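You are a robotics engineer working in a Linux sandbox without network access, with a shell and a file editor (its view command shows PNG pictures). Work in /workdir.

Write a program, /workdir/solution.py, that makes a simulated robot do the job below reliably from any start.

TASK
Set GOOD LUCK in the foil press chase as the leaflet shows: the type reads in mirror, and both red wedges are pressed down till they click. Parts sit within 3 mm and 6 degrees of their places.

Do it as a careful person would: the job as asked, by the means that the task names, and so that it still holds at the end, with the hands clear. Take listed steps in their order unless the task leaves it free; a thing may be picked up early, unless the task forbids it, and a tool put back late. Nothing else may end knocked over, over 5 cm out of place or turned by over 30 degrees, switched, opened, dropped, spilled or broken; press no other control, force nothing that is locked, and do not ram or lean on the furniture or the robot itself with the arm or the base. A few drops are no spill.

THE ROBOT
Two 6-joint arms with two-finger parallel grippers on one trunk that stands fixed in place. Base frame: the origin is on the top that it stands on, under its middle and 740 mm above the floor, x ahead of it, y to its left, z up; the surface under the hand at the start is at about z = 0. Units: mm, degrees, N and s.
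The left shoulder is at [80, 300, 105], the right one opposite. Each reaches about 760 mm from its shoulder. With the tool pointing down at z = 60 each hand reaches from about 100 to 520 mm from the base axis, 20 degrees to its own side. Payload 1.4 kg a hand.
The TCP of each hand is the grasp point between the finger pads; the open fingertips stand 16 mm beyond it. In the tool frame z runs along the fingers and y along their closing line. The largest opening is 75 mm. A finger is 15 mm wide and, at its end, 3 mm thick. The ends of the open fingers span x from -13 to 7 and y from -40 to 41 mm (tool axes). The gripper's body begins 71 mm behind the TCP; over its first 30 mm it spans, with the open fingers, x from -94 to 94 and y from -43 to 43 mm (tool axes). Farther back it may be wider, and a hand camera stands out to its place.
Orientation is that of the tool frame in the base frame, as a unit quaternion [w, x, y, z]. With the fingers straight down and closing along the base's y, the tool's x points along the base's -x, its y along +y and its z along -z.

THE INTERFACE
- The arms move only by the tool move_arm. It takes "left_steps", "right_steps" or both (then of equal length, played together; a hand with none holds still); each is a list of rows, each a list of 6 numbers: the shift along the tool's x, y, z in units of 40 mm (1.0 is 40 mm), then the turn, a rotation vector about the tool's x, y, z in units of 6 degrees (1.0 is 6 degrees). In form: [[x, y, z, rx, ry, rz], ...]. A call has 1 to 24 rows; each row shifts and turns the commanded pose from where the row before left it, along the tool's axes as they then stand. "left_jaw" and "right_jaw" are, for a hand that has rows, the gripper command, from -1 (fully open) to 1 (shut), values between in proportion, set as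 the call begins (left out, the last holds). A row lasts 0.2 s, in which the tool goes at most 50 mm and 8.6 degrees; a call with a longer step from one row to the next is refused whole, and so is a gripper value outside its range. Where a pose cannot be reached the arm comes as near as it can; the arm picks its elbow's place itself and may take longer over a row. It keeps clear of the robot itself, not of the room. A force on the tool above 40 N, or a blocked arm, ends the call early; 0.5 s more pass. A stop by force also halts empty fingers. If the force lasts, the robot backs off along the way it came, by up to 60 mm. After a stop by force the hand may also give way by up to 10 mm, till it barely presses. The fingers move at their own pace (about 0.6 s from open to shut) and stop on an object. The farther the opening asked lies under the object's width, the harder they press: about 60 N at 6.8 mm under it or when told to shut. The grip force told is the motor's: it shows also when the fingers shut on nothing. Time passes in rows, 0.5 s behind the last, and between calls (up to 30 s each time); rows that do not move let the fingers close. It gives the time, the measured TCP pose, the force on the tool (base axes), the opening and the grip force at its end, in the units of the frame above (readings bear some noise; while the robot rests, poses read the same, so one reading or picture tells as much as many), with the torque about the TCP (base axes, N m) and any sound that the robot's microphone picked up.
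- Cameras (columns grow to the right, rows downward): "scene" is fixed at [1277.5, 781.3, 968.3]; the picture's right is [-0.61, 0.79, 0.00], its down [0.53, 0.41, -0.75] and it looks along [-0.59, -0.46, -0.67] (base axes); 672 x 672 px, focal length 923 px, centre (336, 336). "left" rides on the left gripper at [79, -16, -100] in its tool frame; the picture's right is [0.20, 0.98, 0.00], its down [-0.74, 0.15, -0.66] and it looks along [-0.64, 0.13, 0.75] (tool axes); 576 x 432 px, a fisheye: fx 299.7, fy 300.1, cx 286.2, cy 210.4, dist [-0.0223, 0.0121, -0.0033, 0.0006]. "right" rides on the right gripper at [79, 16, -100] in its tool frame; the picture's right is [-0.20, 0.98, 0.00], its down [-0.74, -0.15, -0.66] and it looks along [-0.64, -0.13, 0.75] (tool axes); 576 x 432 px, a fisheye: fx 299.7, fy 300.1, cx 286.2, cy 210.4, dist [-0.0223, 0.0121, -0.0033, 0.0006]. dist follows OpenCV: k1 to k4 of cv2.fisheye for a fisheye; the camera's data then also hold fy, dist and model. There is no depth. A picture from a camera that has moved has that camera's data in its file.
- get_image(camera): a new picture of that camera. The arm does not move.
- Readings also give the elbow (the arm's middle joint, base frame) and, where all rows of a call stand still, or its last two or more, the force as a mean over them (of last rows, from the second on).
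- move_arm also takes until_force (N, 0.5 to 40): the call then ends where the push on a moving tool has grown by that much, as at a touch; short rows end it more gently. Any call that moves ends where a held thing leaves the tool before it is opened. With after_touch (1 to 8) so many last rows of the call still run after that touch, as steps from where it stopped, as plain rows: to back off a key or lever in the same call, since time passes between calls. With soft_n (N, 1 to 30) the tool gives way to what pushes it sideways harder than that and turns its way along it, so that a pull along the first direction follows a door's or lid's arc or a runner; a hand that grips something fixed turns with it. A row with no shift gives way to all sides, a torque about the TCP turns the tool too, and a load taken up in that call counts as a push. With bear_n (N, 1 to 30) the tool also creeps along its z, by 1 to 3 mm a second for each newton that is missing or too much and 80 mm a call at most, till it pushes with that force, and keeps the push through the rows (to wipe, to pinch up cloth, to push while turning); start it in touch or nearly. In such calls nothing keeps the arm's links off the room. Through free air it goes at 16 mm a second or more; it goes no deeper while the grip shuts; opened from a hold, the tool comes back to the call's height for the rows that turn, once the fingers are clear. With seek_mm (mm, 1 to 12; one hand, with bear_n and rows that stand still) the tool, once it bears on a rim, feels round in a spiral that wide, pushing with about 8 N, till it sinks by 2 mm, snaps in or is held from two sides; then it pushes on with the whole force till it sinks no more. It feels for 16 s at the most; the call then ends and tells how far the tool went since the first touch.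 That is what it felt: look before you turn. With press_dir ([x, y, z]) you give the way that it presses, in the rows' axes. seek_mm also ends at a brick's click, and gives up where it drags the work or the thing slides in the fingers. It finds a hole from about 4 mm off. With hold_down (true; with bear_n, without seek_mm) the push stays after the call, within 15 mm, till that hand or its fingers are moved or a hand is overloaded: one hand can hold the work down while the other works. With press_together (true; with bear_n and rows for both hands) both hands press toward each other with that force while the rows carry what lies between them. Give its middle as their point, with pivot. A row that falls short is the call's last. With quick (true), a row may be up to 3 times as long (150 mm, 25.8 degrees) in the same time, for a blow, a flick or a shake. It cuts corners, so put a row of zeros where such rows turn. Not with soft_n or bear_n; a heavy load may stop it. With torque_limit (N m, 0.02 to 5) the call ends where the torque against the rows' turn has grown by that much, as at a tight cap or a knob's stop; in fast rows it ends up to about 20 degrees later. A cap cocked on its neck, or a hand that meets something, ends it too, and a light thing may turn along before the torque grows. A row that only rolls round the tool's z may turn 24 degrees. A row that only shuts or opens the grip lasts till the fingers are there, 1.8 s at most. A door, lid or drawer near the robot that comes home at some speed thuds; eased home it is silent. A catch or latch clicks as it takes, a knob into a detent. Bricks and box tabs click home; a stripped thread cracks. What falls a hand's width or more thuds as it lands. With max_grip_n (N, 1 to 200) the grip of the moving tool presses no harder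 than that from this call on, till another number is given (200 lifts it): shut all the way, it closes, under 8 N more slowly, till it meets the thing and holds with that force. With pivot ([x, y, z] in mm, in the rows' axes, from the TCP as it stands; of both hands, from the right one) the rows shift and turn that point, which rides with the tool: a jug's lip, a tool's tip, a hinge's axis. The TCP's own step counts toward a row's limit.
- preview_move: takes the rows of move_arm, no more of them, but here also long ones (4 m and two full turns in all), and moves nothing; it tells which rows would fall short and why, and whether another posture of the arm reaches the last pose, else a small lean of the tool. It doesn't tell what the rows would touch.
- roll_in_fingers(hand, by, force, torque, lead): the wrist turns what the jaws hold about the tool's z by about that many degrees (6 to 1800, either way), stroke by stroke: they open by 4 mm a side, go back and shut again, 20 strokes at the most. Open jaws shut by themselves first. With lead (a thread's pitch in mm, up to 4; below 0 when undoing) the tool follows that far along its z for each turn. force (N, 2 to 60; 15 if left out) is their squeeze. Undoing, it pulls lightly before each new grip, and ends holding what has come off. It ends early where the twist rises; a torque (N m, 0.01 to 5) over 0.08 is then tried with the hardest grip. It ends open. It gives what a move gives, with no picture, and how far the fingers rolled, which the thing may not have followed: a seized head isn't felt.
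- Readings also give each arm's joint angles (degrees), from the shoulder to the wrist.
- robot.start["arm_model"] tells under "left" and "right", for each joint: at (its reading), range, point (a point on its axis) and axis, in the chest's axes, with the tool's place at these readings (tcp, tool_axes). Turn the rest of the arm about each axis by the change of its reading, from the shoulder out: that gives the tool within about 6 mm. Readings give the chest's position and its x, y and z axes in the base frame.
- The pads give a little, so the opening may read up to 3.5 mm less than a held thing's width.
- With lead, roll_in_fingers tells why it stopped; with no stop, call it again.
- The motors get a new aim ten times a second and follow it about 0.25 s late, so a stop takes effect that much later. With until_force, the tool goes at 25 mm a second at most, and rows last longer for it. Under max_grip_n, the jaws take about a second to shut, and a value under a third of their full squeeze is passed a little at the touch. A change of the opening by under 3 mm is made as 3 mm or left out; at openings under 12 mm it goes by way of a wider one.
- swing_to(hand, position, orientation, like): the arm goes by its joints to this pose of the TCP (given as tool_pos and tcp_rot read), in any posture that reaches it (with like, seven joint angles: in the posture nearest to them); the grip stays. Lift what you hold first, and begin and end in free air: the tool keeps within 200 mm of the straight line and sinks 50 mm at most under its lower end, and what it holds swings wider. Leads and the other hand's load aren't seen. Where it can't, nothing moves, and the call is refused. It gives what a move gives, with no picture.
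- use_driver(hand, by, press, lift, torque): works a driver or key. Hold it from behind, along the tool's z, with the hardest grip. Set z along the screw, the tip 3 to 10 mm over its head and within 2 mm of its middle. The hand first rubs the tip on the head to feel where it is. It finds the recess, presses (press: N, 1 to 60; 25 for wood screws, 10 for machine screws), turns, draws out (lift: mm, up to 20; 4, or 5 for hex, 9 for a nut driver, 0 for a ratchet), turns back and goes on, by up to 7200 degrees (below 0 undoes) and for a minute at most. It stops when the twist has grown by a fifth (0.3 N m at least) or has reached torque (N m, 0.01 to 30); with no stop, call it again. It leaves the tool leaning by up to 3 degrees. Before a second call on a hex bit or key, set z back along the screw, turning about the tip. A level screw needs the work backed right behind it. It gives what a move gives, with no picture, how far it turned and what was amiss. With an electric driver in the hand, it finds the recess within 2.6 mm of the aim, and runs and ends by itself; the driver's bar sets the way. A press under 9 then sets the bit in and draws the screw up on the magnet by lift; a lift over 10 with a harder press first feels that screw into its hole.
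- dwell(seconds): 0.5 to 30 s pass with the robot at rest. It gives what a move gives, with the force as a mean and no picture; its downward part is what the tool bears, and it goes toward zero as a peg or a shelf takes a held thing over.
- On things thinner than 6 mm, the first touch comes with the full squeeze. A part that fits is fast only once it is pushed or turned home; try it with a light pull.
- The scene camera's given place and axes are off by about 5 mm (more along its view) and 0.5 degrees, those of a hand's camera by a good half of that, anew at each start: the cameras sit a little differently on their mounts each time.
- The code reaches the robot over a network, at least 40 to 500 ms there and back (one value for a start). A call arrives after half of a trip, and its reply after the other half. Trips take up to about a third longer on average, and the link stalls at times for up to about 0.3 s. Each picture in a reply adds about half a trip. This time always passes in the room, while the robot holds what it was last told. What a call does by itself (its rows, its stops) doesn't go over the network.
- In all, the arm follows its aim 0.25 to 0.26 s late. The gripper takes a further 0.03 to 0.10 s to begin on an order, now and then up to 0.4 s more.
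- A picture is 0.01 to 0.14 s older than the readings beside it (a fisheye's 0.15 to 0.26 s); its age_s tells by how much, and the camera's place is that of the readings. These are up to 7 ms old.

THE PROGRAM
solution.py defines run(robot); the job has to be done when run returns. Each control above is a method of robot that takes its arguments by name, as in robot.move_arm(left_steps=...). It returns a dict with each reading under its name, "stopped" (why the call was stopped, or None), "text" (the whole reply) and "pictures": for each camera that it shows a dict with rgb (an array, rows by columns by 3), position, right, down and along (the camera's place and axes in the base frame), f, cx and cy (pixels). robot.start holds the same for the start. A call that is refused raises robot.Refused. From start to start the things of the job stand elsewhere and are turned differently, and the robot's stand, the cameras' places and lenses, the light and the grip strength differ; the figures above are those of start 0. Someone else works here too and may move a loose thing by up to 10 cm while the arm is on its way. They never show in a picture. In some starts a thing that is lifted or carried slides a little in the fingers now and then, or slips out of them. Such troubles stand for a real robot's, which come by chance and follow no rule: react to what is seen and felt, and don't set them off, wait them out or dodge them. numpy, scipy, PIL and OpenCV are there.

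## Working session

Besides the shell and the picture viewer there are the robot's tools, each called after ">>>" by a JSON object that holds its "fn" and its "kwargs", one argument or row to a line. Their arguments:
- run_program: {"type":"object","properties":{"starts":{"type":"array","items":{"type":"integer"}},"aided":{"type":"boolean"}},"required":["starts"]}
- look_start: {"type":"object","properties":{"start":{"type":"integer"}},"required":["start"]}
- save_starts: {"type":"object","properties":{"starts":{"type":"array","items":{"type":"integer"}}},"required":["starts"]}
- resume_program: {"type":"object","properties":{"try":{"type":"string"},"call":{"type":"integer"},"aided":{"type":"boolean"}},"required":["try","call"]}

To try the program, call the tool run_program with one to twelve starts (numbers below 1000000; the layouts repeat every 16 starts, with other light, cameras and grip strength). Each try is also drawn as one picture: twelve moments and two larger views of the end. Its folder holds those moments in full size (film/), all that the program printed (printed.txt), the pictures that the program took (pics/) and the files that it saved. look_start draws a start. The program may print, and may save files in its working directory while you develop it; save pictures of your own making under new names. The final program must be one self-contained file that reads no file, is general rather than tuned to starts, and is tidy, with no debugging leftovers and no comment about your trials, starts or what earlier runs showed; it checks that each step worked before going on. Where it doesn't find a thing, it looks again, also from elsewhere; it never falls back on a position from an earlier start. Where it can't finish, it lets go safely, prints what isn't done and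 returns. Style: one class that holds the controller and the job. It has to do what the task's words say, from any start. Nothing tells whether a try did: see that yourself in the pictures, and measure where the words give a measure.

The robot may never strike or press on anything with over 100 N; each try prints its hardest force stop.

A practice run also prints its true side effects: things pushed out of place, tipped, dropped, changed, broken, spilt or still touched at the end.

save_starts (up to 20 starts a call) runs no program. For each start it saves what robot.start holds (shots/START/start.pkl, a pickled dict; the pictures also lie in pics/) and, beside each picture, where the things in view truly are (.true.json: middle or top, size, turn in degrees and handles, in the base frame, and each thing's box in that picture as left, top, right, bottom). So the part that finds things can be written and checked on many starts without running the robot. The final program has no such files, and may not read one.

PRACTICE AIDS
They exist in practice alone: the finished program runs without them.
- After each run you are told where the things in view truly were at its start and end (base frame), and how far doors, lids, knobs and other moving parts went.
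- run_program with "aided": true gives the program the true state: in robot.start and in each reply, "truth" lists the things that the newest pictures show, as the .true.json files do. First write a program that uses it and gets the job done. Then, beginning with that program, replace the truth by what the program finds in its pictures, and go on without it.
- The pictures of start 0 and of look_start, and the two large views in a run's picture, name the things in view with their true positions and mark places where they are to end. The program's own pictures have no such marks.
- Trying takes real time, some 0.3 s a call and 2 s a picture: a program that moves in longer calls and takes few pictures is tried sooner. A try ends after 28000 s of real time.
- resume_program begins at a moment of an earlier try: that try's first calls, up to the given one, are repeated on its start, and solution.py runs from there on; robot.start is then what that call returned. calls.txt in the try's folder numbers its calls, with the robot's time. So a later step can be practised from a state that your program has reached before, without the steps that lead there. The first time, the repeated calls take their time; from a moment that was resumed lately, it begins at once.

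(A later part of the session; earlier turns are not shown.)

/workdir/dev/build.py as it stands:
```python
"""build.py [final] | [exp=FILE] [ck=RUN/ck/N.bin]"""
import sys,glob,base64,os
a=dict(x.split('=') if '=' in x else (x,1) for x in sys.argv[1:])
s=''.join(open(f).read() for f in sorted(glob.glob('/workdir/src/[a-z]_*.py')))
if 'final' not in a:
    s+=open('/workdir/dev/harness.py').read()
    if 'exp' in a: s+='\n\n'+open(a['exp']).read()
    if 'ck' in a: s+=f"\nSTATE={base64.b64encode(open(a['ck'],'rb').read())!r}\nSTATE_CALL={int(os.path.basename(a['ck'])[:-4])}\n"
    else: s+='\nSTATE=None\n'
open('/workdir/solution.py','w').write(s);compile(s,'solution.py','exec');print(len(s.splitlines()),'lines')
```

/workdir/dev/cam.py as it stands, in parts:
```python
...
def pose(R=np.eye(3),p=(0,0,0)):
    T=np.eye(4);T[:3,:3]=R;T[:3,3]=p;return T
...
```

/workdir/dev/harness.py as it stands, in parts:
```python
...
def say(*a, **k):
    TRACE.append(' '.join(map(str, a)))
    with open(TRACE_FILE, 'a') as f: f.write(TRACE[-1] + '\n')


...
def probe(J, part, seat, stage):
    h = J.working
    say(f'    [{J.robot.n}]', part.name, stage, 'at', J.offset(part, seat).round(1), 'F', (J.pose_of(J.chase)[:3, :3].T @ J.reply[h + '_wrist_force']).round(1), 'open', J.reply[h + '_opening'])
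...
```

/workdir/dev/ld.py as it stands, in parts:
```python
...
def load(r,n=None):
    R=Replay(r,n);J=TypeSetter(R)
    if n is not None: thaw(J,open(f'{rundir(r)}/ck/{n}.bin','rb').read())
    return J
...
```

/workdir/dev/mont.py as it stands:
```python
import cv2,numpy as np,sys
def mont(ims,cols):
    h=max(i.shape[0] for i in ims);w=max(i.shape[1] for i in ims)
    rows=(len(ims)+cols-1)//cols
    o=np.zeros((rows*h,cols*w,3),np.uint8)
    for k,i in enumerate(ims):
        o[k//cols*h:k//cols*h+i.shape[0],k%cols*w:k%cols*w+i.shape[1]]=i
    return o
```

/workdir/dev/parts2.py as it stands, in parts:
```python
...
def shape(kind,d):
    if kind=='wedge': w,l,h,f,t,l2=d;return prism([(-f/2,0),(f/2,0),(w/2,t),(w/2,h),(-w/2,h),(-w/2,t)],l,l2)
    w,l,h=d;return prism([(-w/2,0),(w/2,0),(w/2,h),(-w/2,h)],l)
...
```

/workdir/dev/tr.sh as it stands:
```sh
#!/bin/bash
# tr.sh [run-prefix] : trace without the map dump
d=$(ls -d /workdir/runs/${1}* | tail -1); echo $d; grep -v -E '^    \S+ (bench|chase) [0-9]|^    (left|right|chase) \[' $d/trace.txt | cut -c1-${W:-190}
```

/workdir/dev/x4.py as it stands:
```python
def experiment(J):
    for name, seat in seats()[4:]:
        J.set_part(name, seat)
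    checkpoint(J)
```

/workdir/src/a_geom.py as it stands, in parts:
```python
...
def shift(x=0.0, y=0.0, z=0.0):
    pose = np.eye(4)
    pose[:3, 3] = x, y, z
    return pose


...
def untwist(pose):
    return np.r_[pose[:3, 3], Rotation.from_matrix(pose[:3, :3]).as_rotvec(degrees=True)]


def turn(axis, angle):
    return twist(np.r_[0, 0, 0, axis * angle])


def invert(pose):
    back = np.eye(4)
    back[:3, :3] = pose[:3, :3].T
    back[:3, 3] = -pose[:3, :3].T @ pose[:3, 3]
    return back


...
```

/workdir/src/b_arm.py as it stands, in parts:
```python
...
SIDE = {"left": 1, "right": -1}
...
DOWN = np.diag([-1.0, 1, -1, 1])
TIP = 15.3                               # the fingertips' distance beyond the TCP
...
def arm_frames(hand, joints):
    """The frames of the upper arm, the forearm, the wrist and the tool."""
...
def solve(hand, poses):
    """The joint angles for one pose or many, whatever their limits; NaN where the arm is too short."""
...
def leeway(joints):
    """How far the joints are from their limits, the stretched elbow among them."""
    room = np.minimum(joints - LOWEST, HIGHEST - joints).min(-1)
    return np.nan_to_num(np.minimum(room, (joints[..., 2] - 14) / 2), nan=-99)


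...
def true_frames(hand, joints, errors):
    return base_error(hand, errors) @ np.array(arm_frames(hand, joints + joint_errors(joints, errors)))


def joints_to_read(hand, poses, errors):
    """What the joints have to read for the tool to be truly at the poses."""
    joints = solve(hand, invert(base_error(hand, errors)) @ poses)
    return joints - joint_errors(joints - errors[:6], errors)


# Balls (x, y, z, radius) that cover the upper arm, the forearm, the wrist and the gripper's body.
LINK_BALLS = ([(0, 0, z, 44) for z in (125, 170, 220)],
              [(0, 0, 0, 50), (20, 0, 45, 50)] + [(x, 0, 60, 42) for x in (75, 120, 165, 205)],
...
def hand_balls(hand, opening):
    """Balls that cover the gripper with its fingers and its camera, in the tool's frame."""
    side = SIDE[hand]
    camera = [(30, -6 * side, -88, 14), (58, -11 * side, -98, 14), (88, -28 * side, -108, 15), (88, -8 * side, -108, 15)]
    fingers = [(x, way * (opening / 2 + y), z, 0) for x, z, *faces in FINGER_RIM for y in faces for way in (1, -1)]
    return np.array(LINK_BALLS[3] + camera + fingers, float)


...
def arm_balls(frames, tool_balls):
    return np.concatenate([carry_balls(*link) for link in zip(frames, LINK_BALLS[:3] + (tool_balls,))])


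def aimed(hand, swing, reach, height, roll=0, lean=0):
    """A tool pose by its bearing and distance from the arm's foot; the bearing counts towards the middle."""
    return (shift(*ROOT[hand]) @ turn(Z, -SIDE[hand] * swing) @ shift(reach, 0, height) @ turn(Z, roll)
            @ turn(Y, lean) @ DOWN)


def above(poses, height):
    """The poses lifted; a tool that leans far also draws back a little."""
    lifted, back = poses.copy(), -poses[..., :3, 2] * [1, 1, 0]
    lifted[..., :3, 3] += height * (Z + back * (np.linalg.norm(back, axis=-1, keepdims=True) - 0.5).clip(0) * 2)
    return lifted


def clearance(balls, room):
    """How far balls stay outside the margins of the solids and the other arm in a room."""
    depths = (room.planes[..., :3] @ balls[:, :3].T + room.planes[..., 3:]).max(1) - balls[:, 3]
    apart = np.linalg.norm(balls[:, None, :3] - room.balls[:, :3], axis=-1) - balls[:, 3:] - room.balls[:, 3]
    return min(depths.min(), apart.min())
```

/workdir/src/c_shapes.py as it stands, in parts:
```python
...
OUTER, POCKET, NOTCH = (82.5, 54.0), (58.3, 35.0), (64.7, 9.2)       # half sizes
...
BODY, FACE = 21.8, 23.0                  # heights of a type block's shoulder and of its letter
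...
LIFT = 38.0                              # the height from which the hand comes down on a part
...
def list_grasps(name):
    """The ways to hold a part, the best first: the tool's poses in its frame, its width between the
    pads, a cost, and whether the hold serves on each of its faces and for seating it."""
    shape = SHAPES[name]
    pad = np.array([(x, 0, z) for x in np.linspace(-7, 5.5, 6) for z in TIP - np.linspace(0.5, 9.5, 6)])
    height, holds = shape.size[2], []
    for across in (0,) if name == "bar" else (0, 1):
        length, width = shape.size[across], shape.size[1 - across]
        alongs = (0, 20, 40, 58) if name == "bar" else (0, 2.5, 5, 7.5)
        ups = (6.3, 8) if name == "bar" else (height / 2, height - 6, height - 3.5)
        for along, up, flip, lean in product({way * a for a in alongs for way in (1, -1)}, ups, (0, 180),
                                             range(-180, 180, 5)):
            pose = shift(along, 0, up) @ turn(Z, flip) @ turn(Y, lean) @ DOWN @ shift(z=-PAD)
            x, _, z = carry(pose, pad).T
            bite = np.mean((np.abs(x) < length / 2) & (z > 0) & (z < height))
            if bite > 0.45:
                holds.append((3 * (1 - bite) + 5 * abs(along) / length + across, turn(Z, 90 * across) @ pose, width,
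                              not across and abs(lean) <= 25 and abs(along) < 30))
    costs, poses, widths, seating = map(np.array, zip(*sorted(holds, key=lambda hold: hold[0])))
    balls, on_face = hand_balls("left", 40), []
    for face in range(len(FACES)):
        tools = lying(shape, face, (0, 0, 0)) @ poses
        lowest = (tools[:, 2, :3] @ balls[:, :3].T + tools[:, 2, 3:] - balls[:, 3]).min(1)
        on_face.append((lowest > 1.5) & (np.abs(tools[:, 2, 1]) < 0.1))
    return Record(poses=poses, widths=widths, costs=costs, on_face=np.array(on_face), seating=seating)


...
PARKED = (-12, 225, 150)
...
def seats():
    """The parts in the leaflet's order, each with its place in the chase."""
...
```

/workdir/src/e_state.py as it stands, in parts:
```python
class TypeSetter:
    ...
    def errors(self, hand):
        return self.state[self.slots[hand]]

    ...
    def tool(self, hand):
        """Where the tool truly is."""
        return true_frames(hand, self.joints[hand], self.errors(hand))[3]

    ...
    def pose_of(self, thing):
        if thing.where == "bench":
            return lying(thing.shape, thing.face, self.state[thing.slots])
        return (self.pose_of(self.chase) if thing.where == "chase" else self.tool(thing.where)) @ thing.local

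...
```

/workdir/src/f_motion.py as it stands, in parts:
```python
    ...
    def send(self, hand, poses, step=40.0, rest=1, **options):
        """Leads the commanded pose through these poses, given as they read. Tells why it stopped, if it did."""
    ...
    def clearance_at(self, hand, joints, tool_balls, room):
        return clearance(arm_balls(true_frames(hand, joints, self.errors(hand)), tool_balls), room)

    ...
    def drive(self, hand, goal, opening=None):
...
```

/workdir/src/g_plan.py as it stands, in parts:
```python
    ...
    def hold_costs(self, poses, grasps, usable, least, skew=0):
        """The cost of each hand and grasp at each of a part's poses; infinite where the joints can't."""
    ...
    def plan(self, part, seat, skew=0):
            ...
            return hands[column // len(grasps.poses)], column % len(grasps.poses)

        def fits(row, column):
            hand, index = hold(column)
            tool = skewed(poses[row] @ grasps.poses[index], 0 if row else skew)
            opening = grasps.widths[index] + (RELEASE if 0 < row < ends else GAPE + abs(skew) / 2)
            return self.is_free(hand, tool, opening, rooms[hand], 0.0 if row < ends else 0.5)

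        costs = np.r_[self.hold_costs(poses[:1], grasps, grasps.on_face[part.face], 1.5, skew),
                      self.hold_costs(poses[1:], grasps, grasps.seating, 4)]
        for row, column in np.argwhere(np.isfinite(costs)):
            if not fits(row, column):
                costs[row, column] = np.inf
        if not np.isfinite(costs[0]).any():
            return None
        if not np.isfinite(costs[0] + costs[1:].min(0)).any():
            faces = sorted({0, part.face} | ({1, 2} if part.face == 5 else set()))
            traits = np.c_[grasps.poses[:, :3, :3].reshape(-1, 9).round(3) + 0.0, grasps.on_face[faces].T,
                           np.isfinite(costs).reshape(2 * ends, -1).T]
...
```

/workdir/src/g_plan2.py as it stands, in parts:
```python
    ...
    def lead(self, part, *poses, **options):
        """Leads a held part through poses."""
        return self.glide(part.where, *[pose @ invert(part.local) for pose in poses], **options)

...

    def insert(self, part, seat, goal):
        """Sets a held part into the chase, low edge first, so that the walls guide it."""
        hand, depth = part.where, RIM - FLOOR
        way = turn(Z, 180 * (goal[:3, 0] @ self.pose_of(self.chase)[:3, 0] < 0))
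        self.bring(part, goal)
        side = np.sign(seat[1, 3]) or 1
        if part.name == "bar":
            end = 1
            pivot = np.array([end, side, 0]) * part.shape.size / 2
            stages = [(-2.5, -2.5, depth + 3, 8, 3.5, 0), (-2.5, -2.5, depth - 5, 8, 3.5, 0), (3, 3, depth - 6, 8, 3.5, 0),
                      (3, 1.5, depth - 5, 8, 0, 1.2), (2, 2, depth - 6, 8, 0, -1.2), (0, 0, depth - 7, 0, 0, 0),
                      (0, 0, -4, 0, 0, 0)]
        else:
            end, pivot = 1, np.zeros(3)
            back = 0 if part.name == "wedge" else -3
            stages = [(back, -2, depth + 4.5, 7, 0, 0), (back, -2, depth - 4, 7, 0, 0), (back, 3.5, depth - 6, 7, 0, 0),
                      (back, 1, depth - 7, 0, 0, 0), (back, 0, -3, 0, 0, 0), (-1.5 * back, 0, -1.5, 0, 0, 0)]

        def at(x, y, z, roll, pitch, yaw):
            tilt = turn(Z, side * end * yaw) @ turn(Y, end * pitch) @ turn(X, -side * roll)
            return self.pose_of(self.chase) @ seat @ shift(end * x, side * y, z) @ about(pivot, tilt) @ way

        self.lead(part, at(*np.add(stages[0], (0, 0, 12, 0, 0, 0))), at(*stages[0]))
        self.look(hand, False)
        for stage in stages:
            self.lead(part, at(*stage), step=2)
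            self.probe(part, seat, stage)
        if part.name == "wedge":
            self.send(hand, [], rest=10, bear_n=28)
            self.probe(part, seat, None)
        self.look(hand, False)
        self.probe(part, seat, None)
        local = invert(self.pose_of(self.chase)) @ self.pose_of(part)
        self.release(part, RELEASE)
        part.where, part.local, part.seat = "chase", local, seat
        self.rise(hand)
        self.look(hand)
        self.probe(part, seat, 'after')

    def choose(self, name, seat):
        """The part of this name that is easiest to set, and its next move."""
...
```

View /workdir/dev/m0.png

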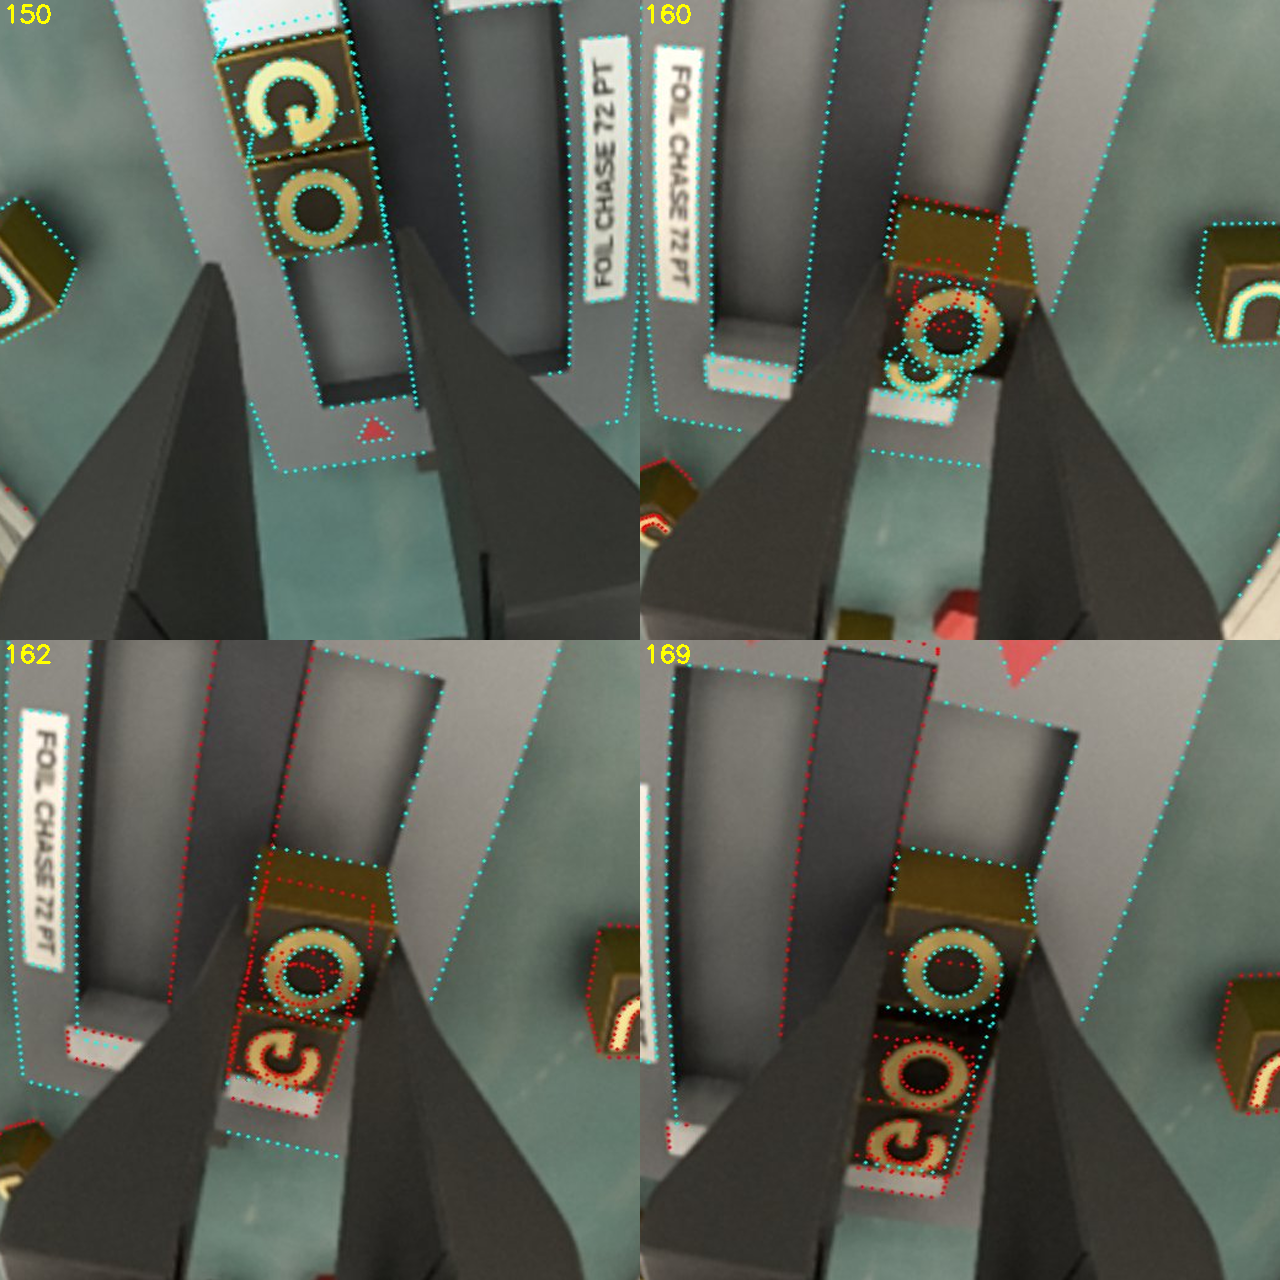

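```bash
cd /workdir && cat > /tmp/a.py <<'E'
exec(open('/workdir/dev/ld.py').read())
J=load('012',173)
name,seat=seats()[6]
part,move=J.choose(name,seat)
h=move.hand;T=above(J.pose_of(part)@move.grasp,LIFT)
room=J.room(h);b=hand_balls(h,33)
for P in (J.tool(h),T,above(T,20),above(T,50)):
    q=joints_to_read(h,P,J.errors(h));B=arm_balls(true_frames(h,q,J.errors(h)),b)
    d=(room.planes[..., :3] @ B[:, :3].T + room.planes[..., 3:]).max(1) - B[:, 3]
    ap=np.linalg.norm(B[:, None, :3] - room.balls[:, :3], axis=-1) - B[:, 3:] - room.balls[:, 3]
    print(q,leeway(q),d.min(),np.unravel_index(d.argmin(),d.shape),ap.min(),np.unravel_index(ap.argmin(),ap.shape))
print(J.tool('right'))
E
python /tmp/a.py
```

```text
Traceback (most recent call last):
  File "/tmp/a.py", line 1, in <module>
    exec(open('/workdir/dev/ld.py').read())
    ~~~~^^^^^^^^^^^^^^^^^^^^^^^^^^^^^^^^^^^
  File "<string>", line 4, in <module>
  File "/workdir/src/f_motion.py", line 3
    def take_reply(self, reply):
IndentationError: unexpected indent
```

```bash
cd /workdir && sed -i "s#^for _f in sorted(glob.glob('/workdir/src/\[a-z\]_\*.py')).*#open('/tmp/all.py','w').write(''.join(open(f).read() for f in sorted(glob.glob('/workdir/src/[a-z]_*.py'))));exec(compile(open('/tmp/all.py').read(),'/tmp/all.py','exec'))#" dev/ld.py && python /tmp/a.py
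```

```text
[173] 291s > plan <D> [-30.9  22.    6. ]h0 0
[173] < plan <left lean 5 seats True n 1 skew 0 goal [307.  29.]> cpu 3.3
[ 54.6   34.53  72.48  72.82  88.31 -38.32] 15.177382440941997 9.349544840853753 (np.int64(6), np.int64(0)) 144.8383390822746 (np.int64(12), np.int64(36))
[ 66.7   45.61  51.98  80.14  91.93 100.68] 7.855932812533808 1.582343061313793 (np.int64(6), np.int64(0)) 57.96633483613681 (np.int64(12), np.int64(36))
[ 66.65  46.67  45.5   85.55  91.93 100.63] 2.4514061219712886 3.021886974487302 (np.int64(6), np.int64(0)) 49.70636713586768 (np.int64(32), np.int64(0))
[ 66.58  51.01  30.46  96.23  91.94 100.56] -8.232578242408024 8.660216576192 (np.int64(6), np.int64(0)) 42.19413857936736 (np.int64(32), np.int64(0))
[[  -0.98    0.21    0.    282.6 ]
 [   0.21    0.98   -0.   -347.49]
 [  -0.     -0.     -1.    148.64]
 [   0.      0.      0.      1.  ]]
```

```bash
cd /workdir && python - <<'E'
s=open('src/b_arm.py').read()
s=s.replace("for z in (125, 170, 220)]","for z in (80, 160, 220)]")
open('src/b_arm.py','w').write(s)
s=open('src/f_motion.py').read()
s=s.replace("return clearance(arm_balls(true_frames(hand, joints, self.errors(hand)), tool_balls), room)","return clearance(arm_balls(true_frames(hand, joints, self.errors(hand)), tool_balls)[1:], room)")
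open('src/f_motion.py','w').write(s)
s=open('src/c_shapes.py').read()
s=s.replace('''    return Record(poses=poses, widths=widths, costs=costs, on_face=np.array(on_face), seating=seating)''','''    # In the row, the fingers must not stand out over the neighbour.
    rim = np.array([(x, 0, TIP - back) for back in np.arange(0, 25, 0.5) for x in (7, -9 - 0.8 * back)])
    x, _, z = np.moveaxis(rim @ poses[:, :3, :3].transpose(0, 2, 1) + poses[:, None, :3, 3], -1, 0)
    allowed = shape.size[0] / 2 + {"type": 0, "wedge": 4}.get(shape.kind, np.inf)
    seating = [seating & (np.where(z < FACE + 0.5, way * x, 0).max(1) < allowed) for way in (1, -1)]
    return Record(poses=poses, widths=widths, costs=costs, on_face=np.array(on_face), seating=seating)''')
open('src/c_shapes.py','w').write(s)
s=open('src/g_plan.py').read()
s=s.replace('''        costs = np.r_[self.hold_costs(poses[:1], grasps, grasps.on_face[part.face], 1.5, skew),
                      self.hold_costs(poses[1:], grasps, grasps.seating, 4)]
''','''        costs = np.concatenate([self.hold_costs(poses[:1], grasps, grasps.on_face[part.face], 1.5, skew)]
                               + [self.hold_costs(pose[None], grasps, usable, 4) for pose, usable in zip(seats, grasps.seating)])
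''')
open('src/g_plan.py','w').write(s)
s=open('src/g_plan2.py').read()
a=s.index("        side = np.sign(seat[1, 3]) or 1");b=s.index("        def at(x, y, z")
s=s[:a]+'''        side = np.sign(seat[1, 3]) or 1
        if part.name == "bar":
            end = 1
            pivot = np.array([end, side, 0]) * part.shape.size / 2
            stages = [(-2.5, -2.5, depth + 3, 8, 3.5, 0), (-2.5, -2.5, depth - 4.5, 8, 3.5, 0), (5, 5, depth - 5, 8, 3.5, 0),
                      (4, 1.5, depth - 5, 8, 0, 1.2), (3, 3, depth - 6, 8, 0, -1.2), (0, 0, depth - 7, 0, 0, 0),
                      (0, 0, -4, 0, 0, 0)]
        else:
            end, pivot = 1, np.zeros(3)
            free = self.row_end(seat) - seat[0, 3] - part.shape.size[0] / 2
            back = min(free, 0) - 4.5 if part.name != "wedge" else (free - 0.3) / 2
            stages = [(back, -1.5, depth + 4.5, 7, 0, 0), (back, -1.5, depth - 3.5, 7, 0, 0), (back, 6, depth - 4.5, 7, 0, 0),
                      (back, 1, depth - 7, 0, 0, 0)]
            if part.name != "wedge":
                stages += [(back, 0, 1.5, 0, 0, 0), (10, 0, 1, 0, 0, 0), (3, 0, -3, 0, 0, 0)]
            else:
                stages += [(back, 0, 0, 0, 0, 0), (back, 0, -4, 0, 0, 0), (back, 0, -8, 0, 0, 0), (back, 0, -12, 0, 0, 0), (back, 0, -17, 0, 0, 0), (back, 0, -22, 0, 0, 0), (back, 0, -27, 0, 0, 0)]

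'''+s[b:]
s=s.replace('''        if part.name == "wedge":
            self.send(hand, [], rest=10, bear_n=28)
            self.probe(part, seat, None)
''','')
s=s.replace('''        self.lead(part, at(*np.add(stages[0], (0, 0, 12, 0, 0, 0))), at(*stages[0]))''','''        self.lead(part, at(*np.add(stages[0], (0, 0, 13, 0, 0, 0))), at(*stages[0]))''')
s=s.replace('''    def insert(self''','''    def row_end(self, seat):
        """How far the row of a seat is filled."""
        return min([part.local[0, 3] - part.shape.size[0] / 2 for part in self.parts
                    if part.where == "chase" and part.seat[1, 3] == seat[1, 3]], default=POCKET[0])

    def insert(self''')
open('src/g_plan2.py','w').write(s)
E
python dev/build.py exp=dev/x4.py ck=runs/011_start12/ck/128.bin
```

```text
1651 lines
```

>>> {"fn": "resume_program", "kwargs": {
  "try": "011_start12",
  "call": 128
}}

```text
start 12: the program ran to its end; ended at 476 s after 154 calls; force stops 0; side effects: none; picture: runs/013_start12/film.png
truly, at the start (base frame, mm): line spacing bar middle [194.0, 108.0, 5.0], turned -89.0 degrees; end spacer middle [258.0, -254.0, 10.0], turned 103.0 degrees; letter g type block middle [123.0, 125.0, 12.0], turned 86.0 degrees; letter o type block middle [380.0, 276.0, 12.0], turned -63.0 degrees; letter o type block middle [336.0, -297.0, 12.0], turned 175.0 degrees; letter d type block middle [226.0, -138.0, 12.0], turned 38.0 degrees; end spacer middle [305.0, 143.0, 10.0], turned 33.0 degrees; letter l type block middle [226.0, -210.0, 12.0], turned -44.0 degrees; letter u type block middle [392.0, -2.0, 12.0], turned -164.0 degrees; letter c type block middle [139.0, 198.0, 12.0], turned -12.0 degrees; letter k type block middle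 [223.0, 328.0, 12.0], turned -169.0 degrees; locking wedge middle [378.0, -102.0, 7.0], turned 116.0 degrees; locking wedge middle [352.0, -193.0, 7.0], turned 171.0 degrees; letter t type block middle [310.0, -220.0, 12.0], turned -94.0 degrees; letter e type block middle [250.0, 160.0, 12.0], turned -90.0 degrees; leaflet middle [554.0, 3.0, 133.0], turned -83.0 degrees
truly, at the end (base frame, mm): line spacing bar middle [285.0, 0.0, 11.0], turned -90.0 degrees; end spacer middle [307.0, -52.0, 16.0], turned -90.0 degrees; letter g type block middle [307.0, -35.0, 18.0], turned -90.0 degrees; letter o type block middle [307.0, 10.0, 18.0], turned -90.0 degrees; letter o type block middle [307.0, -13.0, 18.0], turned -90.0 degrees; letter d type block middle [307.0, 33.0, 18.0], turned -90.0 degrees; end spacer middle [263.0, -52.0, 16.0], turned -90.0 degrees; letter l type block middle [263.0, -37.0, 18.0], turned -90.0 degrees; letter u type block middle [263.0, -15.0, 18.0], turned -90.0 degrees; letter c type block middle [263.0, 8.0, 18.0], turned -90.0 degrees; letter k type block middle [223.0, 328.0, 12.0], turned -169.0 degrees; locking wedge middle [378.0, -102.0, 7.0], turned 116.0 degrees; locking wedge middle [352.0, -193.0, 7.0], turned 171.0 degrees; letter e type block middle [250.0, 160.0, 12.0], turned -90.0 degrees; letter t type block middle [310.0, -220.0, 12.0], turned -94.0 degrees; leaflet middle [554.0, 3.0, 133.0], turned -83.0 degrees
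e 1552, in new
    r = old(J, *a, **k)
  File "solution.py", line 1434, in set_part
    if self.pick(part, move):
       ~~~~~~~~~^^^^^^^^^^^^
  File "solution.py", line 1552, in new
    r = old(J, *a, **k)
  File "solution.py", line 1323, in pick
    self.travel(hand, above(planned, LIFT), opening)
    ~~~~~~~~~~~^^^^^^^^^^^^^^^^^^^^^^^^^^^^^^^^^^^^^
  File "solution.py", line 1164, in travel
    self.drive(hand, goal, opening)
    ~~~~~~~~~~^^^^^^^^^^^^^^^^^^^^^
  File "solution.py", line 1176, in drive
    raise RuntimeError(stopped or "the arm fell short")
RuntimeError: the arm fell short
```

```bash
cd /workdir && dev/tr.sh | grep -v -E 'look|survey|> plan|held|checkpoint' | cut -c1-150
```

```text
/workdir/runs/013_start12
[128] 218s > set_part O [13.3 22.   6. ]h0
[128] < plan <right lean -0 seats True n 1 skew 0 goal [307. -16.]> cpu 2.5
[128] < plan <left lean 10 seats True n 1 skew 0 goal [307. -16.]> cpu 1.7
[128] 218s > pick <O> <right lean -0 seats True n 1 skew 0 goal [307. -16.]>
[135] < pick True cpu 0.5
[135] 234s > insert <O> [13.3 22.   6. ]h0 [306.7 -15.5   6. ]h-90
    [140] O (np.float64(-4.994418901201474), -1.5, 14.5, 7, 0, 0) at [-6.3 -2.  14.5 -6.7  0.1 -0. ] F [-0.4  0.4 -0.5] open 24.6
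    [141] O (np.float64(-4.994418901201474), -1.5, 6.5, 7, 0, 0) at [-6.9 -1.1  6.1 -6.6  0.1  0.1] F [-0.4 -0.4  0.3] open 24.6
    [142] O (np.float64(-4.994418901201474), 6, 5.5, 7, 0, 0) at [-5.4  0.2  4.2 -7.6 -0.2  0.1] F [ 0.2 -2.2 -0.7] open 24.6
    [143] O (np.float64(-4.994418901201474), 1, 3.0, 0, 0, 0) at [-6.7  0.1  2.3 -0.5  0.5  0.1] F [-0.6  1.5  0.4] open 24.6
    [144] O (np.float64(-4.994418901201474), 0, 1.5, 0, 0, 0) at [-6.9 -0.1  2.3 -0.4  0.6  0.1] F [-2.1  2.1  2. ] open 24.6
    [145] O (10, 0, 1, 0, 0, 0) at [-1.4  0.7  2.4  0.7  2.2  0.1] F [-2.7  0.6  1.6] open 24.6
    [146] O (3, 0, -3, 0, 0, 0) at [-2.5  0.4  1.9  0.3  1.8  0.3] F [ 1.7 -1.3  2.4] open 24.6
    [147] O None at [-2.   0.3  0.8  0.3  1.5  0.3] F [ 1.7 -1.3  2.4] open 24.6
    [151] O after at [-1.5 -0.2  0.4  0.1  0.8  0.7] F [-0.1  0.6  0. ] open 32.8
[151] 256s > set_part O [-9.3 22.   6. ]h0
[151] < plan <left lean 10 seats True n 1 skew 0 goal [307.   7.]> cpu 1.7
[151] 256s > pick <O> <left lean 10 seats True n 1 skew 0 goal [307.   7.]>
[159] < pick True cpu 0.9
[159] 274s > insert <O> [-9.3 22.   6. ]h0 [306.6   7.1   6. ]h90
    [164] O (np.float64(-5.986254687697148), -1.5, 14.5, 7, 0, 0) at [-5.7 -1.8 12.1 -7.3  0.6 -0.1] F [-1.4 -1.1 -1.4] open 24.6
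    [165] O (np.float64(-5.986254687697148), -1.5, 6.5, 7, 0, 0) at [-4.2 -0.9  5.2 -6.9  0.2 -0. ] F [-1.7 -2.  -0.5] open 24.6
    [166] O (np.float64(-5.986254687697148), 6, 5.5, 7, 0, 0) at [-6.   0.5  3.1 -7.8  0.4 -0. ] F [-0.3 -2.8 -2.3] open 24.6
    [167] O (np.float64(-5.986254687697148), 1, 3.0, 0, 0, 0) at [-5.7  0.1  0.3 -0.7 -0.   0. ] F [ 1.   1.3 -0.8] open 24.6
    [168] O (np.float64(-5.986254687697148), 0, 1.5, 0, 0, 0) at [-5.5 -0.   0.2 -0.6  0.1  0. ] F [0.4 1.4 0.3] open 24.6
    [169] O (10, 0, 1, 0, 0, 0) at [ 0.3 -1.5  0.1 -0.4  1.7  0. ] F [-3.7 -0.7  0.3] open 24.6
    [170] O (3, 0, -3, 0, 0, 0) at [-0.8 -0.4 -0.1  0.2  1.   0.2] F [0.7 0.1 2.6] open 24.6
    [171] O None at [-0.2 -0.2 -0.2  0.4  0.5  0.2] F [0.7 0.1 2.6] open 24.6
    [175] O after at [-1.6 -0.2  0.1  0.5  0.1  0.9] F [-0.3 -0.1 -0.8] open 32.8
[175] 295s > set_part D [-30.9  22.    6. ]h0
[175] < plan <left lean 5 seats True n 1 skew 0 goal [307.  29.]> cpu 3.2
[175] 295s > pick <D> <left lean 5 seats True n 1 skew 0 goal [307.  29.]>
[183] < pick True cpu 0.6
[183] 313s > insert <D> [-30.9  22.    6. ]h0 [306.6  28.7   6. ]h-90
    [188] D (np.float64(-6.105127660709197), -1.5, 14.5, 7, 0, 0) at [-4.5 -0.  12.7 -6.9 -0.3  0. ] F [0.7 0.5 0.4] open 24.6
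    [189] D (np.float64(-6.105127660709197), -1.5, 6.5, 7, 0, 0) at [-5.1 -0.7  5.8 -7.  -0.2  0. ] F [ 0.2 -0.8  0.2] open 24.6
    [190] D (np.float64(-6.105127660709197), 6, 5.5, 7, 0, 0) at [-6.2  0.6  3.6 -7.9  0.1  0.1] F [-0.7 -3.3  0. ] open 24.6
    [191] D (np.float64(-6.105127660709197), 1, 3.0, 0, 0, 0) at [-6.  -0.1 -0.  -0.8  0.3 -0.1] F [0.6 0.6 0.7] open 24.6
    [192] D (np.float64(-6.105127660709197), 0, 1.5, 0, 0, 0) at [-5.7 -0.4 -0.1 -0.7  0.2 -0.1] F [1.4 1.5 0.6] open 24.6
    [193] D (10, 0, 1, 0, 0, 0) at [-0.2 -0.9 -0.  -0.4  1.9  0.2] F [-3.4 -1.1 -1. ] open 24.6
    [194] D (3, 0, -3, 0, 0, 0) at [-1.4  0.5 -0.2  0.1  1.1  0.2] F [2.6 1.6 3. ] open 24.6
    [195] D None at [-0.7  0.2 -0.4  0.3  0.3  0.3] F [2.6 1.6 3. ] open 24.6
    [199] D after at [-1.7  0.  -0.2  0.3  0.   0.5] F [ 0.2  0.9 -0.4] open 32.8
[199] 337s > set_part L [ 36.6 -22.    6. ]h0
[199] < plan <right lean -5 seats True n 1 skew 0 goal [263. -39.]> cpu 2.4
[199] 337s > pick <L> <right lean -5 seats True n 1 skew 0 goal [263. -39.]>
[207] < pick True cpu 1.0
[207] 357s > insert <L> [ 36.6 -22.    6. ]h0 [262.7 -38.9   6. ]h-90
    [212] L (-4.5, -1.5, 14.5, 7, 0, 0) at [-4.4 -0.9 13.   6.6  0.5  0.4] F [ 1.2 -0.3  0. ] open 24.6
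    [213] L (-4.5, -1.5, 6.5, 7, 0, 0) at [-5.4 -0.2  6.4  6.9  0.4  0.3] F [ 0.4  0.3 -0.7] open 24.6
    [214] L (-4.5, 6, 5.5, 7, 0, 0) at [-5.3 -0.8  3.6  8.   0.3  0.3] F [-0.9  2.3 -1.4] open 24.6
    [215] L (-4.5, 1, 3.0, 0, 0, 0) at [-5.9 -0.5  1.5  0.6  0.5  0. ] F [-0.  -0.2 -1.3] open 24.6
    [216] L (-4.5, 0, 1.5, 0, 0, 0) at [-5.2  0.2  0.2  0.5  0.2  0. ] F [ 0.2 -1.2 -0.4] open 24.6
    [217] L (10, 0, 1, 0, 0, 0) at [0.3 0.2 0.5 0.7 1.9 0.1] F [-2.5  1.2  0.9] open 24.6
    [218] L (3, 0, -3, 0, 0, 0) at [-1.2 -0.5  0.3  0.4  1.5  0.3] F [ 1.2 -1.5  1.7] open 24.6
    [219] L None at [-0.5 -0.  -0.6  0.5  0.5  0.3] F [ 1.2 -1.5  1.7] open 24.6
    [223] L after at [-0.5 -0.1 -0.1  0.4  0.2  0.9] F [-0.6  0.  -0.8] open 32.8
[223] 378s > set_part U [ 15.5 -22.    6. ]h0
[223] < plan <right lean 10 seats True n 1 skew 0 goal [263. -18.]> cpu 2.5
[223] 378s > pick <U> <right lean 10 seats True n 1 skew 0 goal [263. -18.]>
[231] < pick True cpu 0.7
[231] 393s > insert <U> [ 15.5 -22.    6. ]h0 [262.7 -17.8   6. ]h-90
    [236] U (np.float64(-4.596468495415095), -1.5, 14.5, 7, 0, 0) at [-2.8 -0.2 11.2  6.8 -0.2  0.2] F [-1.1  1.4 -0.4] open 24.6
    [237] U (np.float64(-4.596468495415095), -1.5, 6.5, 7, 0, 0) at [-4.2 -0.6  5.9  7.   0.   0. ] F [ 0.3  0.3 -0.8] open 24.6
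    [238] U (np.float64(-4.596468495415095), 6, 5.5, 7, 0, 0) at [-4.9 -0.9  3.5  8.1  0.1  0. ] F [-0.4  2.7 -0.4] open 24.6
    [239] U (np.float64(-4.596468495415095), 1, 3.0, 0, 0, 0) at [-4.9 -0.7  1.5  1.   0.2  0.1] F [ 1.8 -0.9 -1.9] open 24.6
    [240] U (np.float64(-4.596468495415095), 0, 1.5, 0, 0, 0) at [-4.3 -0.1  1.   0.7  0.1  0.1] F [ 0.2 -1.7  3.1] open 24.6
    [241] U (10, 0, 1, 0, 0, 0) at [-0.6  0.5  1.4  0.7  1.9  0.2] F [-2.2  1.2  0.7] open 24.6
    [242] U (3, 0, -3, 0, 0, 0) at [-1.5 -0.7  1.3  0.3  1.5  0.4] F [ 1.  -0.6  2.1] open 24.6
    [243] U None at [ 1.2 -0.3  2.1  0.3  0.1  0.3] F [ 1.  -0.6  2.1] open 24.6
    [247] U after at [ 0.7 -0.5  2.  -0.1 -0.6  0.9] F [ 0.5  0.1 -0.6] open 32.8
[247] 415s > set_part C [ -6.5 -22.    6. ]h0
[247] < plan <left lean -5 seats True n 1 skew 0 goal [263.   4.]> cpu 1.6
[247] 415s > pick <C> <left lean -5 seats True n 1 skew 0 goal [263.   4.]>
[256] < pick True cpu 0.9
[256] 432s > insert <C> [ -6.5 -22.    6. ]h0 [262.6   4.1   6. ]h-90
    [261] C (np.float64(-6.243384914888765), -1.5, 14.5, 7, 0, 0) at [-4.8  1.5 10.4  6.7  0.  -0. ] F [ 0.9  0.8 -0.5] open 24.6
    [262] C (np.float64(-6.243384914888765), -1.5, 6.5, 7, 0, 0) at [-4.4  1.2  5.1  6.7 -0.1  0. ] F [ 0.5 -0.1  1.2] open 24.6
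    [263] C (np.float64(-6.243384914888765), 6, 5.5, 7, 0, 0) at [-3.4  0.1  2.2  7.9  0.  -0. ] F [ 1.4  1.5 -1.1] open 24.6
    [264] C (np.float64(-6.243384914888765), 1, 3.0, 0, 0, 0) at [-4.1  0.3  0.7  0.5 -0.2  0.2] F [-1.2 -0.7 -1.1] open 24.6
    [265] C (np.float64(-6.243384914888765), 0, 1.5, 0, 0, 0) at [-3.9  0.8 -0.1  0.5  0.   0.2] F [-1.8  0.1 -1.3] open 24.6
    [266] C (10, 0, 1, 0, 0, 0) at [-0.6  0.3 -0.2 -0.3  2.1  0.1] F [-7.1 -1.7 -1.2] open 24.6
    [267] C (3, 0, -3, 0, 0, 0) at [-0.9  0.7 -0.7  0.3  1.   0. ] F [1.1 1.4 2.8] open 24.6
    [268] C None at [-1.   0.4  0.1  0.3  0.5 -0. ] F [1.1 1.4 2.8] open 24.6
    [272] C after at [-1.5  0.5  0.1  0.7 -0.3 -0.2] F [ 1.3 -0.  -0.6] open 32.8
[272] 454s > set_part K [-29.1 -22.    6. ]h0
[272] < plan <left lean -0 seats False n 2 skew 0 goal [180.   0.]> cpu 2.6
[272] 454s > pick <K> <left lean -0 seats False n 2 skew 0 goal [180.   0.]>
[281] < pick False cpu 0.5
[281] < plan <left lean -0 seats False n 2 skew 0 goal [180.   0.]> cpu 2.1
[281] 471s > pick <K> <left lean -0 seats False n 2 skew 0 goal [180.   0.]>
[282] ! pick raised the arm fell short
[282] ! set_part raised the arm fell short
Traceback (most recent call last):
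  File "solution.py", line 1636, in run
    experiment(J)
    ~~~~~~~~~~^^^
  File "solution.py", line 1647, in experiment
    J.set_part(name, seat)
    ~~~~~~~~~~^^^^^^^^^^^^
  File "solution.py", line 1616, in set_part
    return _set_part(J, *a)
  File "solution.py", line 1552, in new
    r = old(J, *a, **k)
  File "solution.py", line 1434, in set_part
    if self.pick(part, move):
       ~~~~~~~~~^^^^^^^^^^^^
  File "solution.py", line 1552, in new
    r = old(J, *a, **k)
  File "solution.py", line 1323, in pick
    self.travel(hand, above(planned, LIFT), opening)
    ~~~~~~~~~~~^^^^^^^^^^^^^^^^^^^^^^^^^^^^^^^^^^^^^
  File "solution.py", line 1164, in travel
    self.drive(hand, goal, opening)
    ~~~~~~~~~~^^^^^^^^^^^^^^^^^^^^^
  File "solution.py", line 1176, in drive
    raise RuntimeError(stopped or "the arm fell short")
RuntimeError: the arm fell short
```

```bash
cd /workdir && dev/tr.sh | sed -n '/\[272\]/,/raised/p' | head -20; cat > dev/x5.py <<'E'
def experiment(J):
    out = []; rng = np.random.default_rng(1)
    for h in SIDE:
        J.drive(h, aimed(h, *PARKED))
    for h in SIDE:
        J.drive(h, aimed(h, 25, 280, 110))
        q0 = solve(h, J.command[h]); n = 0
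        while n < 330:
            if n % 2: T = aimed(h, rng.uniform(-40, 100), rng.uniform(70, 220), rng.uniform(15, 110), rng.uniform(-118, 118), rng.uniform(-45, 35))
            else: T = shift(rng.uniform(40, 200), SIDE[h] * rng.uniform(-130, 170), rng.uniform(15, 110)) @ turn(Z, rng.uniform(-180, 180)) @ turn(Y, rng.uniform(-45, 35)) @ DOWN
            q = solve(h, T)
            if leeway(q) < 1.5: continue
            n += 1
            qs = [q0 + (q - q0) * s for s in np.r_[0, 0.15, 0.3, np.linspace(0.45, 1, 22)]]
            P = [arm_frames(h, x)[3] for x in qs]
            rows = [(untwist(invert(a) @ b) / [40, 40, 40, 6, 6, 6]).tolist() for a, b in zip(P, P[1:])]
            try: out.append((h, qs[1:], J.robot.r.preview_move(**{h + '_steps': rows})['text']))
            except J.robot.Refused as e: say(e)
        J.drive(h, aimed(h, *PARKED))
    pickle.dump((out, {h: J.errors(h) for h in SIDE}), open('prev.pkl', 'wb'))
E
python dev/build.py exp=dev/x5.py ck=runs/008_start12/ck/12.bin
```

```text
  [272] look left [264.1   8.5  66.8]h90 C L O* L* D* U* spacer* O* C*   0.8s
    [272] C after at [-1.5  0.5  0.1  0.7 -0.3 -0.2] F [ 1.3 -0.  -0.6] open 32.8
[272] checkpoint
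[272] 454s > set_part K [-29.1 -22.    6. ]h0
[272] 454s > survey fn [284.61  -2.31  16.  ]
[272] < survey <K> cpu 1.4
[272] 454s > plan <K> [-29.1 -22.    6. ]h0 0
[272] < plan <left lean -0 seats False n 2 skew 0 goal [180.   0.]> cpu 2.6
[272] 454s > pick <K> <left lean -0 seats False n 2 skew 0 goal [180.   0.]>
  [275] look left [220.7 324.5  62.7]h-169 - - E K   0.2s
  [277] look left [221.  324.7  42.3]h-169 - - K   0.1s
[281] < pick False cpu 0.5
[281] 471s > survey fn [284.61  -2.3   16.  ]
[281] < survey <K> cpu 1.4
[281] 471s > plan <K> [-29.1 -22.    6. ]h0 0
[281] < plan <left lean -0 seats False n 2 skew 0 goal [180.   0.]> cpu 2.1
[281] 471s > pick <K> <left lean -0 seats False n 2 skew 0 goal [180.   0.]>
[282] ! pick raised the arm fell short
1667 lines
```

>>> {"fn": "resume_program", "kwargs": {
  "try": "008_start12",
  "call": 12
}}

```text
start 12: the program ran to its end; ended at 89 s after 666 calls; force stops 0; side effects: none; picture: runs/014_start12/film.png
truly, at the start (base frame, mm): line spacing bar middle [194.0, 108.0, 5.0], turned -89.0 degrees; end spacer middle [258.0, -254.0, 10.0], turned 103.0 degrees; letter g type block middle [123.0, 125.0, 12.0], turned 86.0 degrees; letter o type block middle [380.0, 276.0, 12.0], turned -63.0 degrees; letter o type block middle [336.0, -297.0, 12.0], turned 175.0 degrees; letter d type block middle [226.0, -138.0, 12.0], turned 38.0 degrees; end spacer middle [305.0, 143.0, 10.0], turned 33.0 degrees; letter l type block middle [226.0, -210.0, 12.0], turned -44.0 degrees; letter u type block middle [392.0, -2.0, 12.0], turned -164.0 degrees; letter c type block middle [139.0, 198.0, 12.0], turned -12.0 degrees; letter k type block middle [223.0, 328.0, 12.0], turned -169.0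 degrees; locking wedge middle [378.0, -102.0, 7.0], turned 116.0 degrees; locking wedge middle [352.0, -193.0, 7.0], turned 171.0 degrees; letter t type block middle [310.0, -220.0, 12.0], turned -94.0 degrees; letter e type block middle [250.0, 160.0, 12.0], turned -90.0 degrees; leaflet middle [554.0, 3.0, 133.0], turned -83.0 degrees
truly, at the end (base frame, mm): line spacing bar middle [194.0, 108.0, 5.0], turned -89.0 degrees; end spacer middle [258.0, -254.0, 10.0], turned 103.0 degrees; letter g type block middle [123.0, 125.0, 12.0], turned 86.0 degrees; letter o type block middle [380.0, 276.0, 12.0], turned -63.0 degrees; letter o type block middle [336.0, -297.0, 12.0], turned 175.0 degrees; letter d type block middle [226.0, -138.0, 12.0], turned 38.0 degrees; end spacer middle [305.0, 143.0, 10.0], turned 33.0 degrees; letter l type block middle [226.0, -210.0, 12.0], turned -44.0 degrees; letter u type block middle [392.0, -2.0, 12.0], turned -164.0 degrees; letter c type block middle [139.0, 198.0, 12.0], turned -12.0 degrees; letter k type block middle [223.0, 328.0, 12.0], turned -169.0 degrees; locking wedge middle [378.0, -102.0, 7.0], turned 116.0 degrees; locking wedge middle [352.0, -193.0, 7.0], turned 171.0 degrees; letter t type block middle [310.0, -220.0, 12.0], turned -94.0 degrees; letter e type block middle [250.0, 160.0, 12.0], turned -90.0 degrees; leaflet middle [554.0, 3.0, 133.0], turned -83.0 degrees
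```

```bash
cd /workdir && cat > /tmp/a.py <<'E'
import pickle,glob,re,collections
out,err=pickle.load(open(sorted(glob.glob('runs/*/prev.pkl'))[-1],'rb'))
print(len(out))
C=collections.Counter(re.sub(r'[\d.]+','N',t.split('(',1)[-1])[:110] for _,_,t in out)
for k,v in C.most_common(12): print(v,k)
print([t for _,_,t in out if 'short' in t][:3])
E
python /tmp/a.py
```

```text
660
466 every row is in reach
191 row N: the arm would meet the robot's body; short by N mm and N degrees; no clear posture reaches the last pos
3 row N: the arm would meet the robot's body; short by N mm and N degrees; another posture of the arm reaches th
["left hand would fall short: row 18, 19, 20, 21, 22, 23, 24 (row 18: the arm would meet the robot's body; short by 5.0 mm and 2.0 degrees; no clear posture reaches the last pose from here; it does with the tool turned by [17.0, 19.0, -16.0] degrees about the base axes)", "left hand would fall short: row 20, 21, 22, 23, 24 (row 20: the arm would meet the robot's body; short by 4.0 mm and 1.0 degrees; no clear posture reaches the last pose from here)", "left hand would fall short: row 21, 22, 23, 24 (row 21: the arm would meet the robot's body; short by 4.0 mm and 0.0 degrees; no clear posture reaches the last pose from here; it does with the tool turned by [-10.0, 11.0, 3.0] degrees about the base axes)"]
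```

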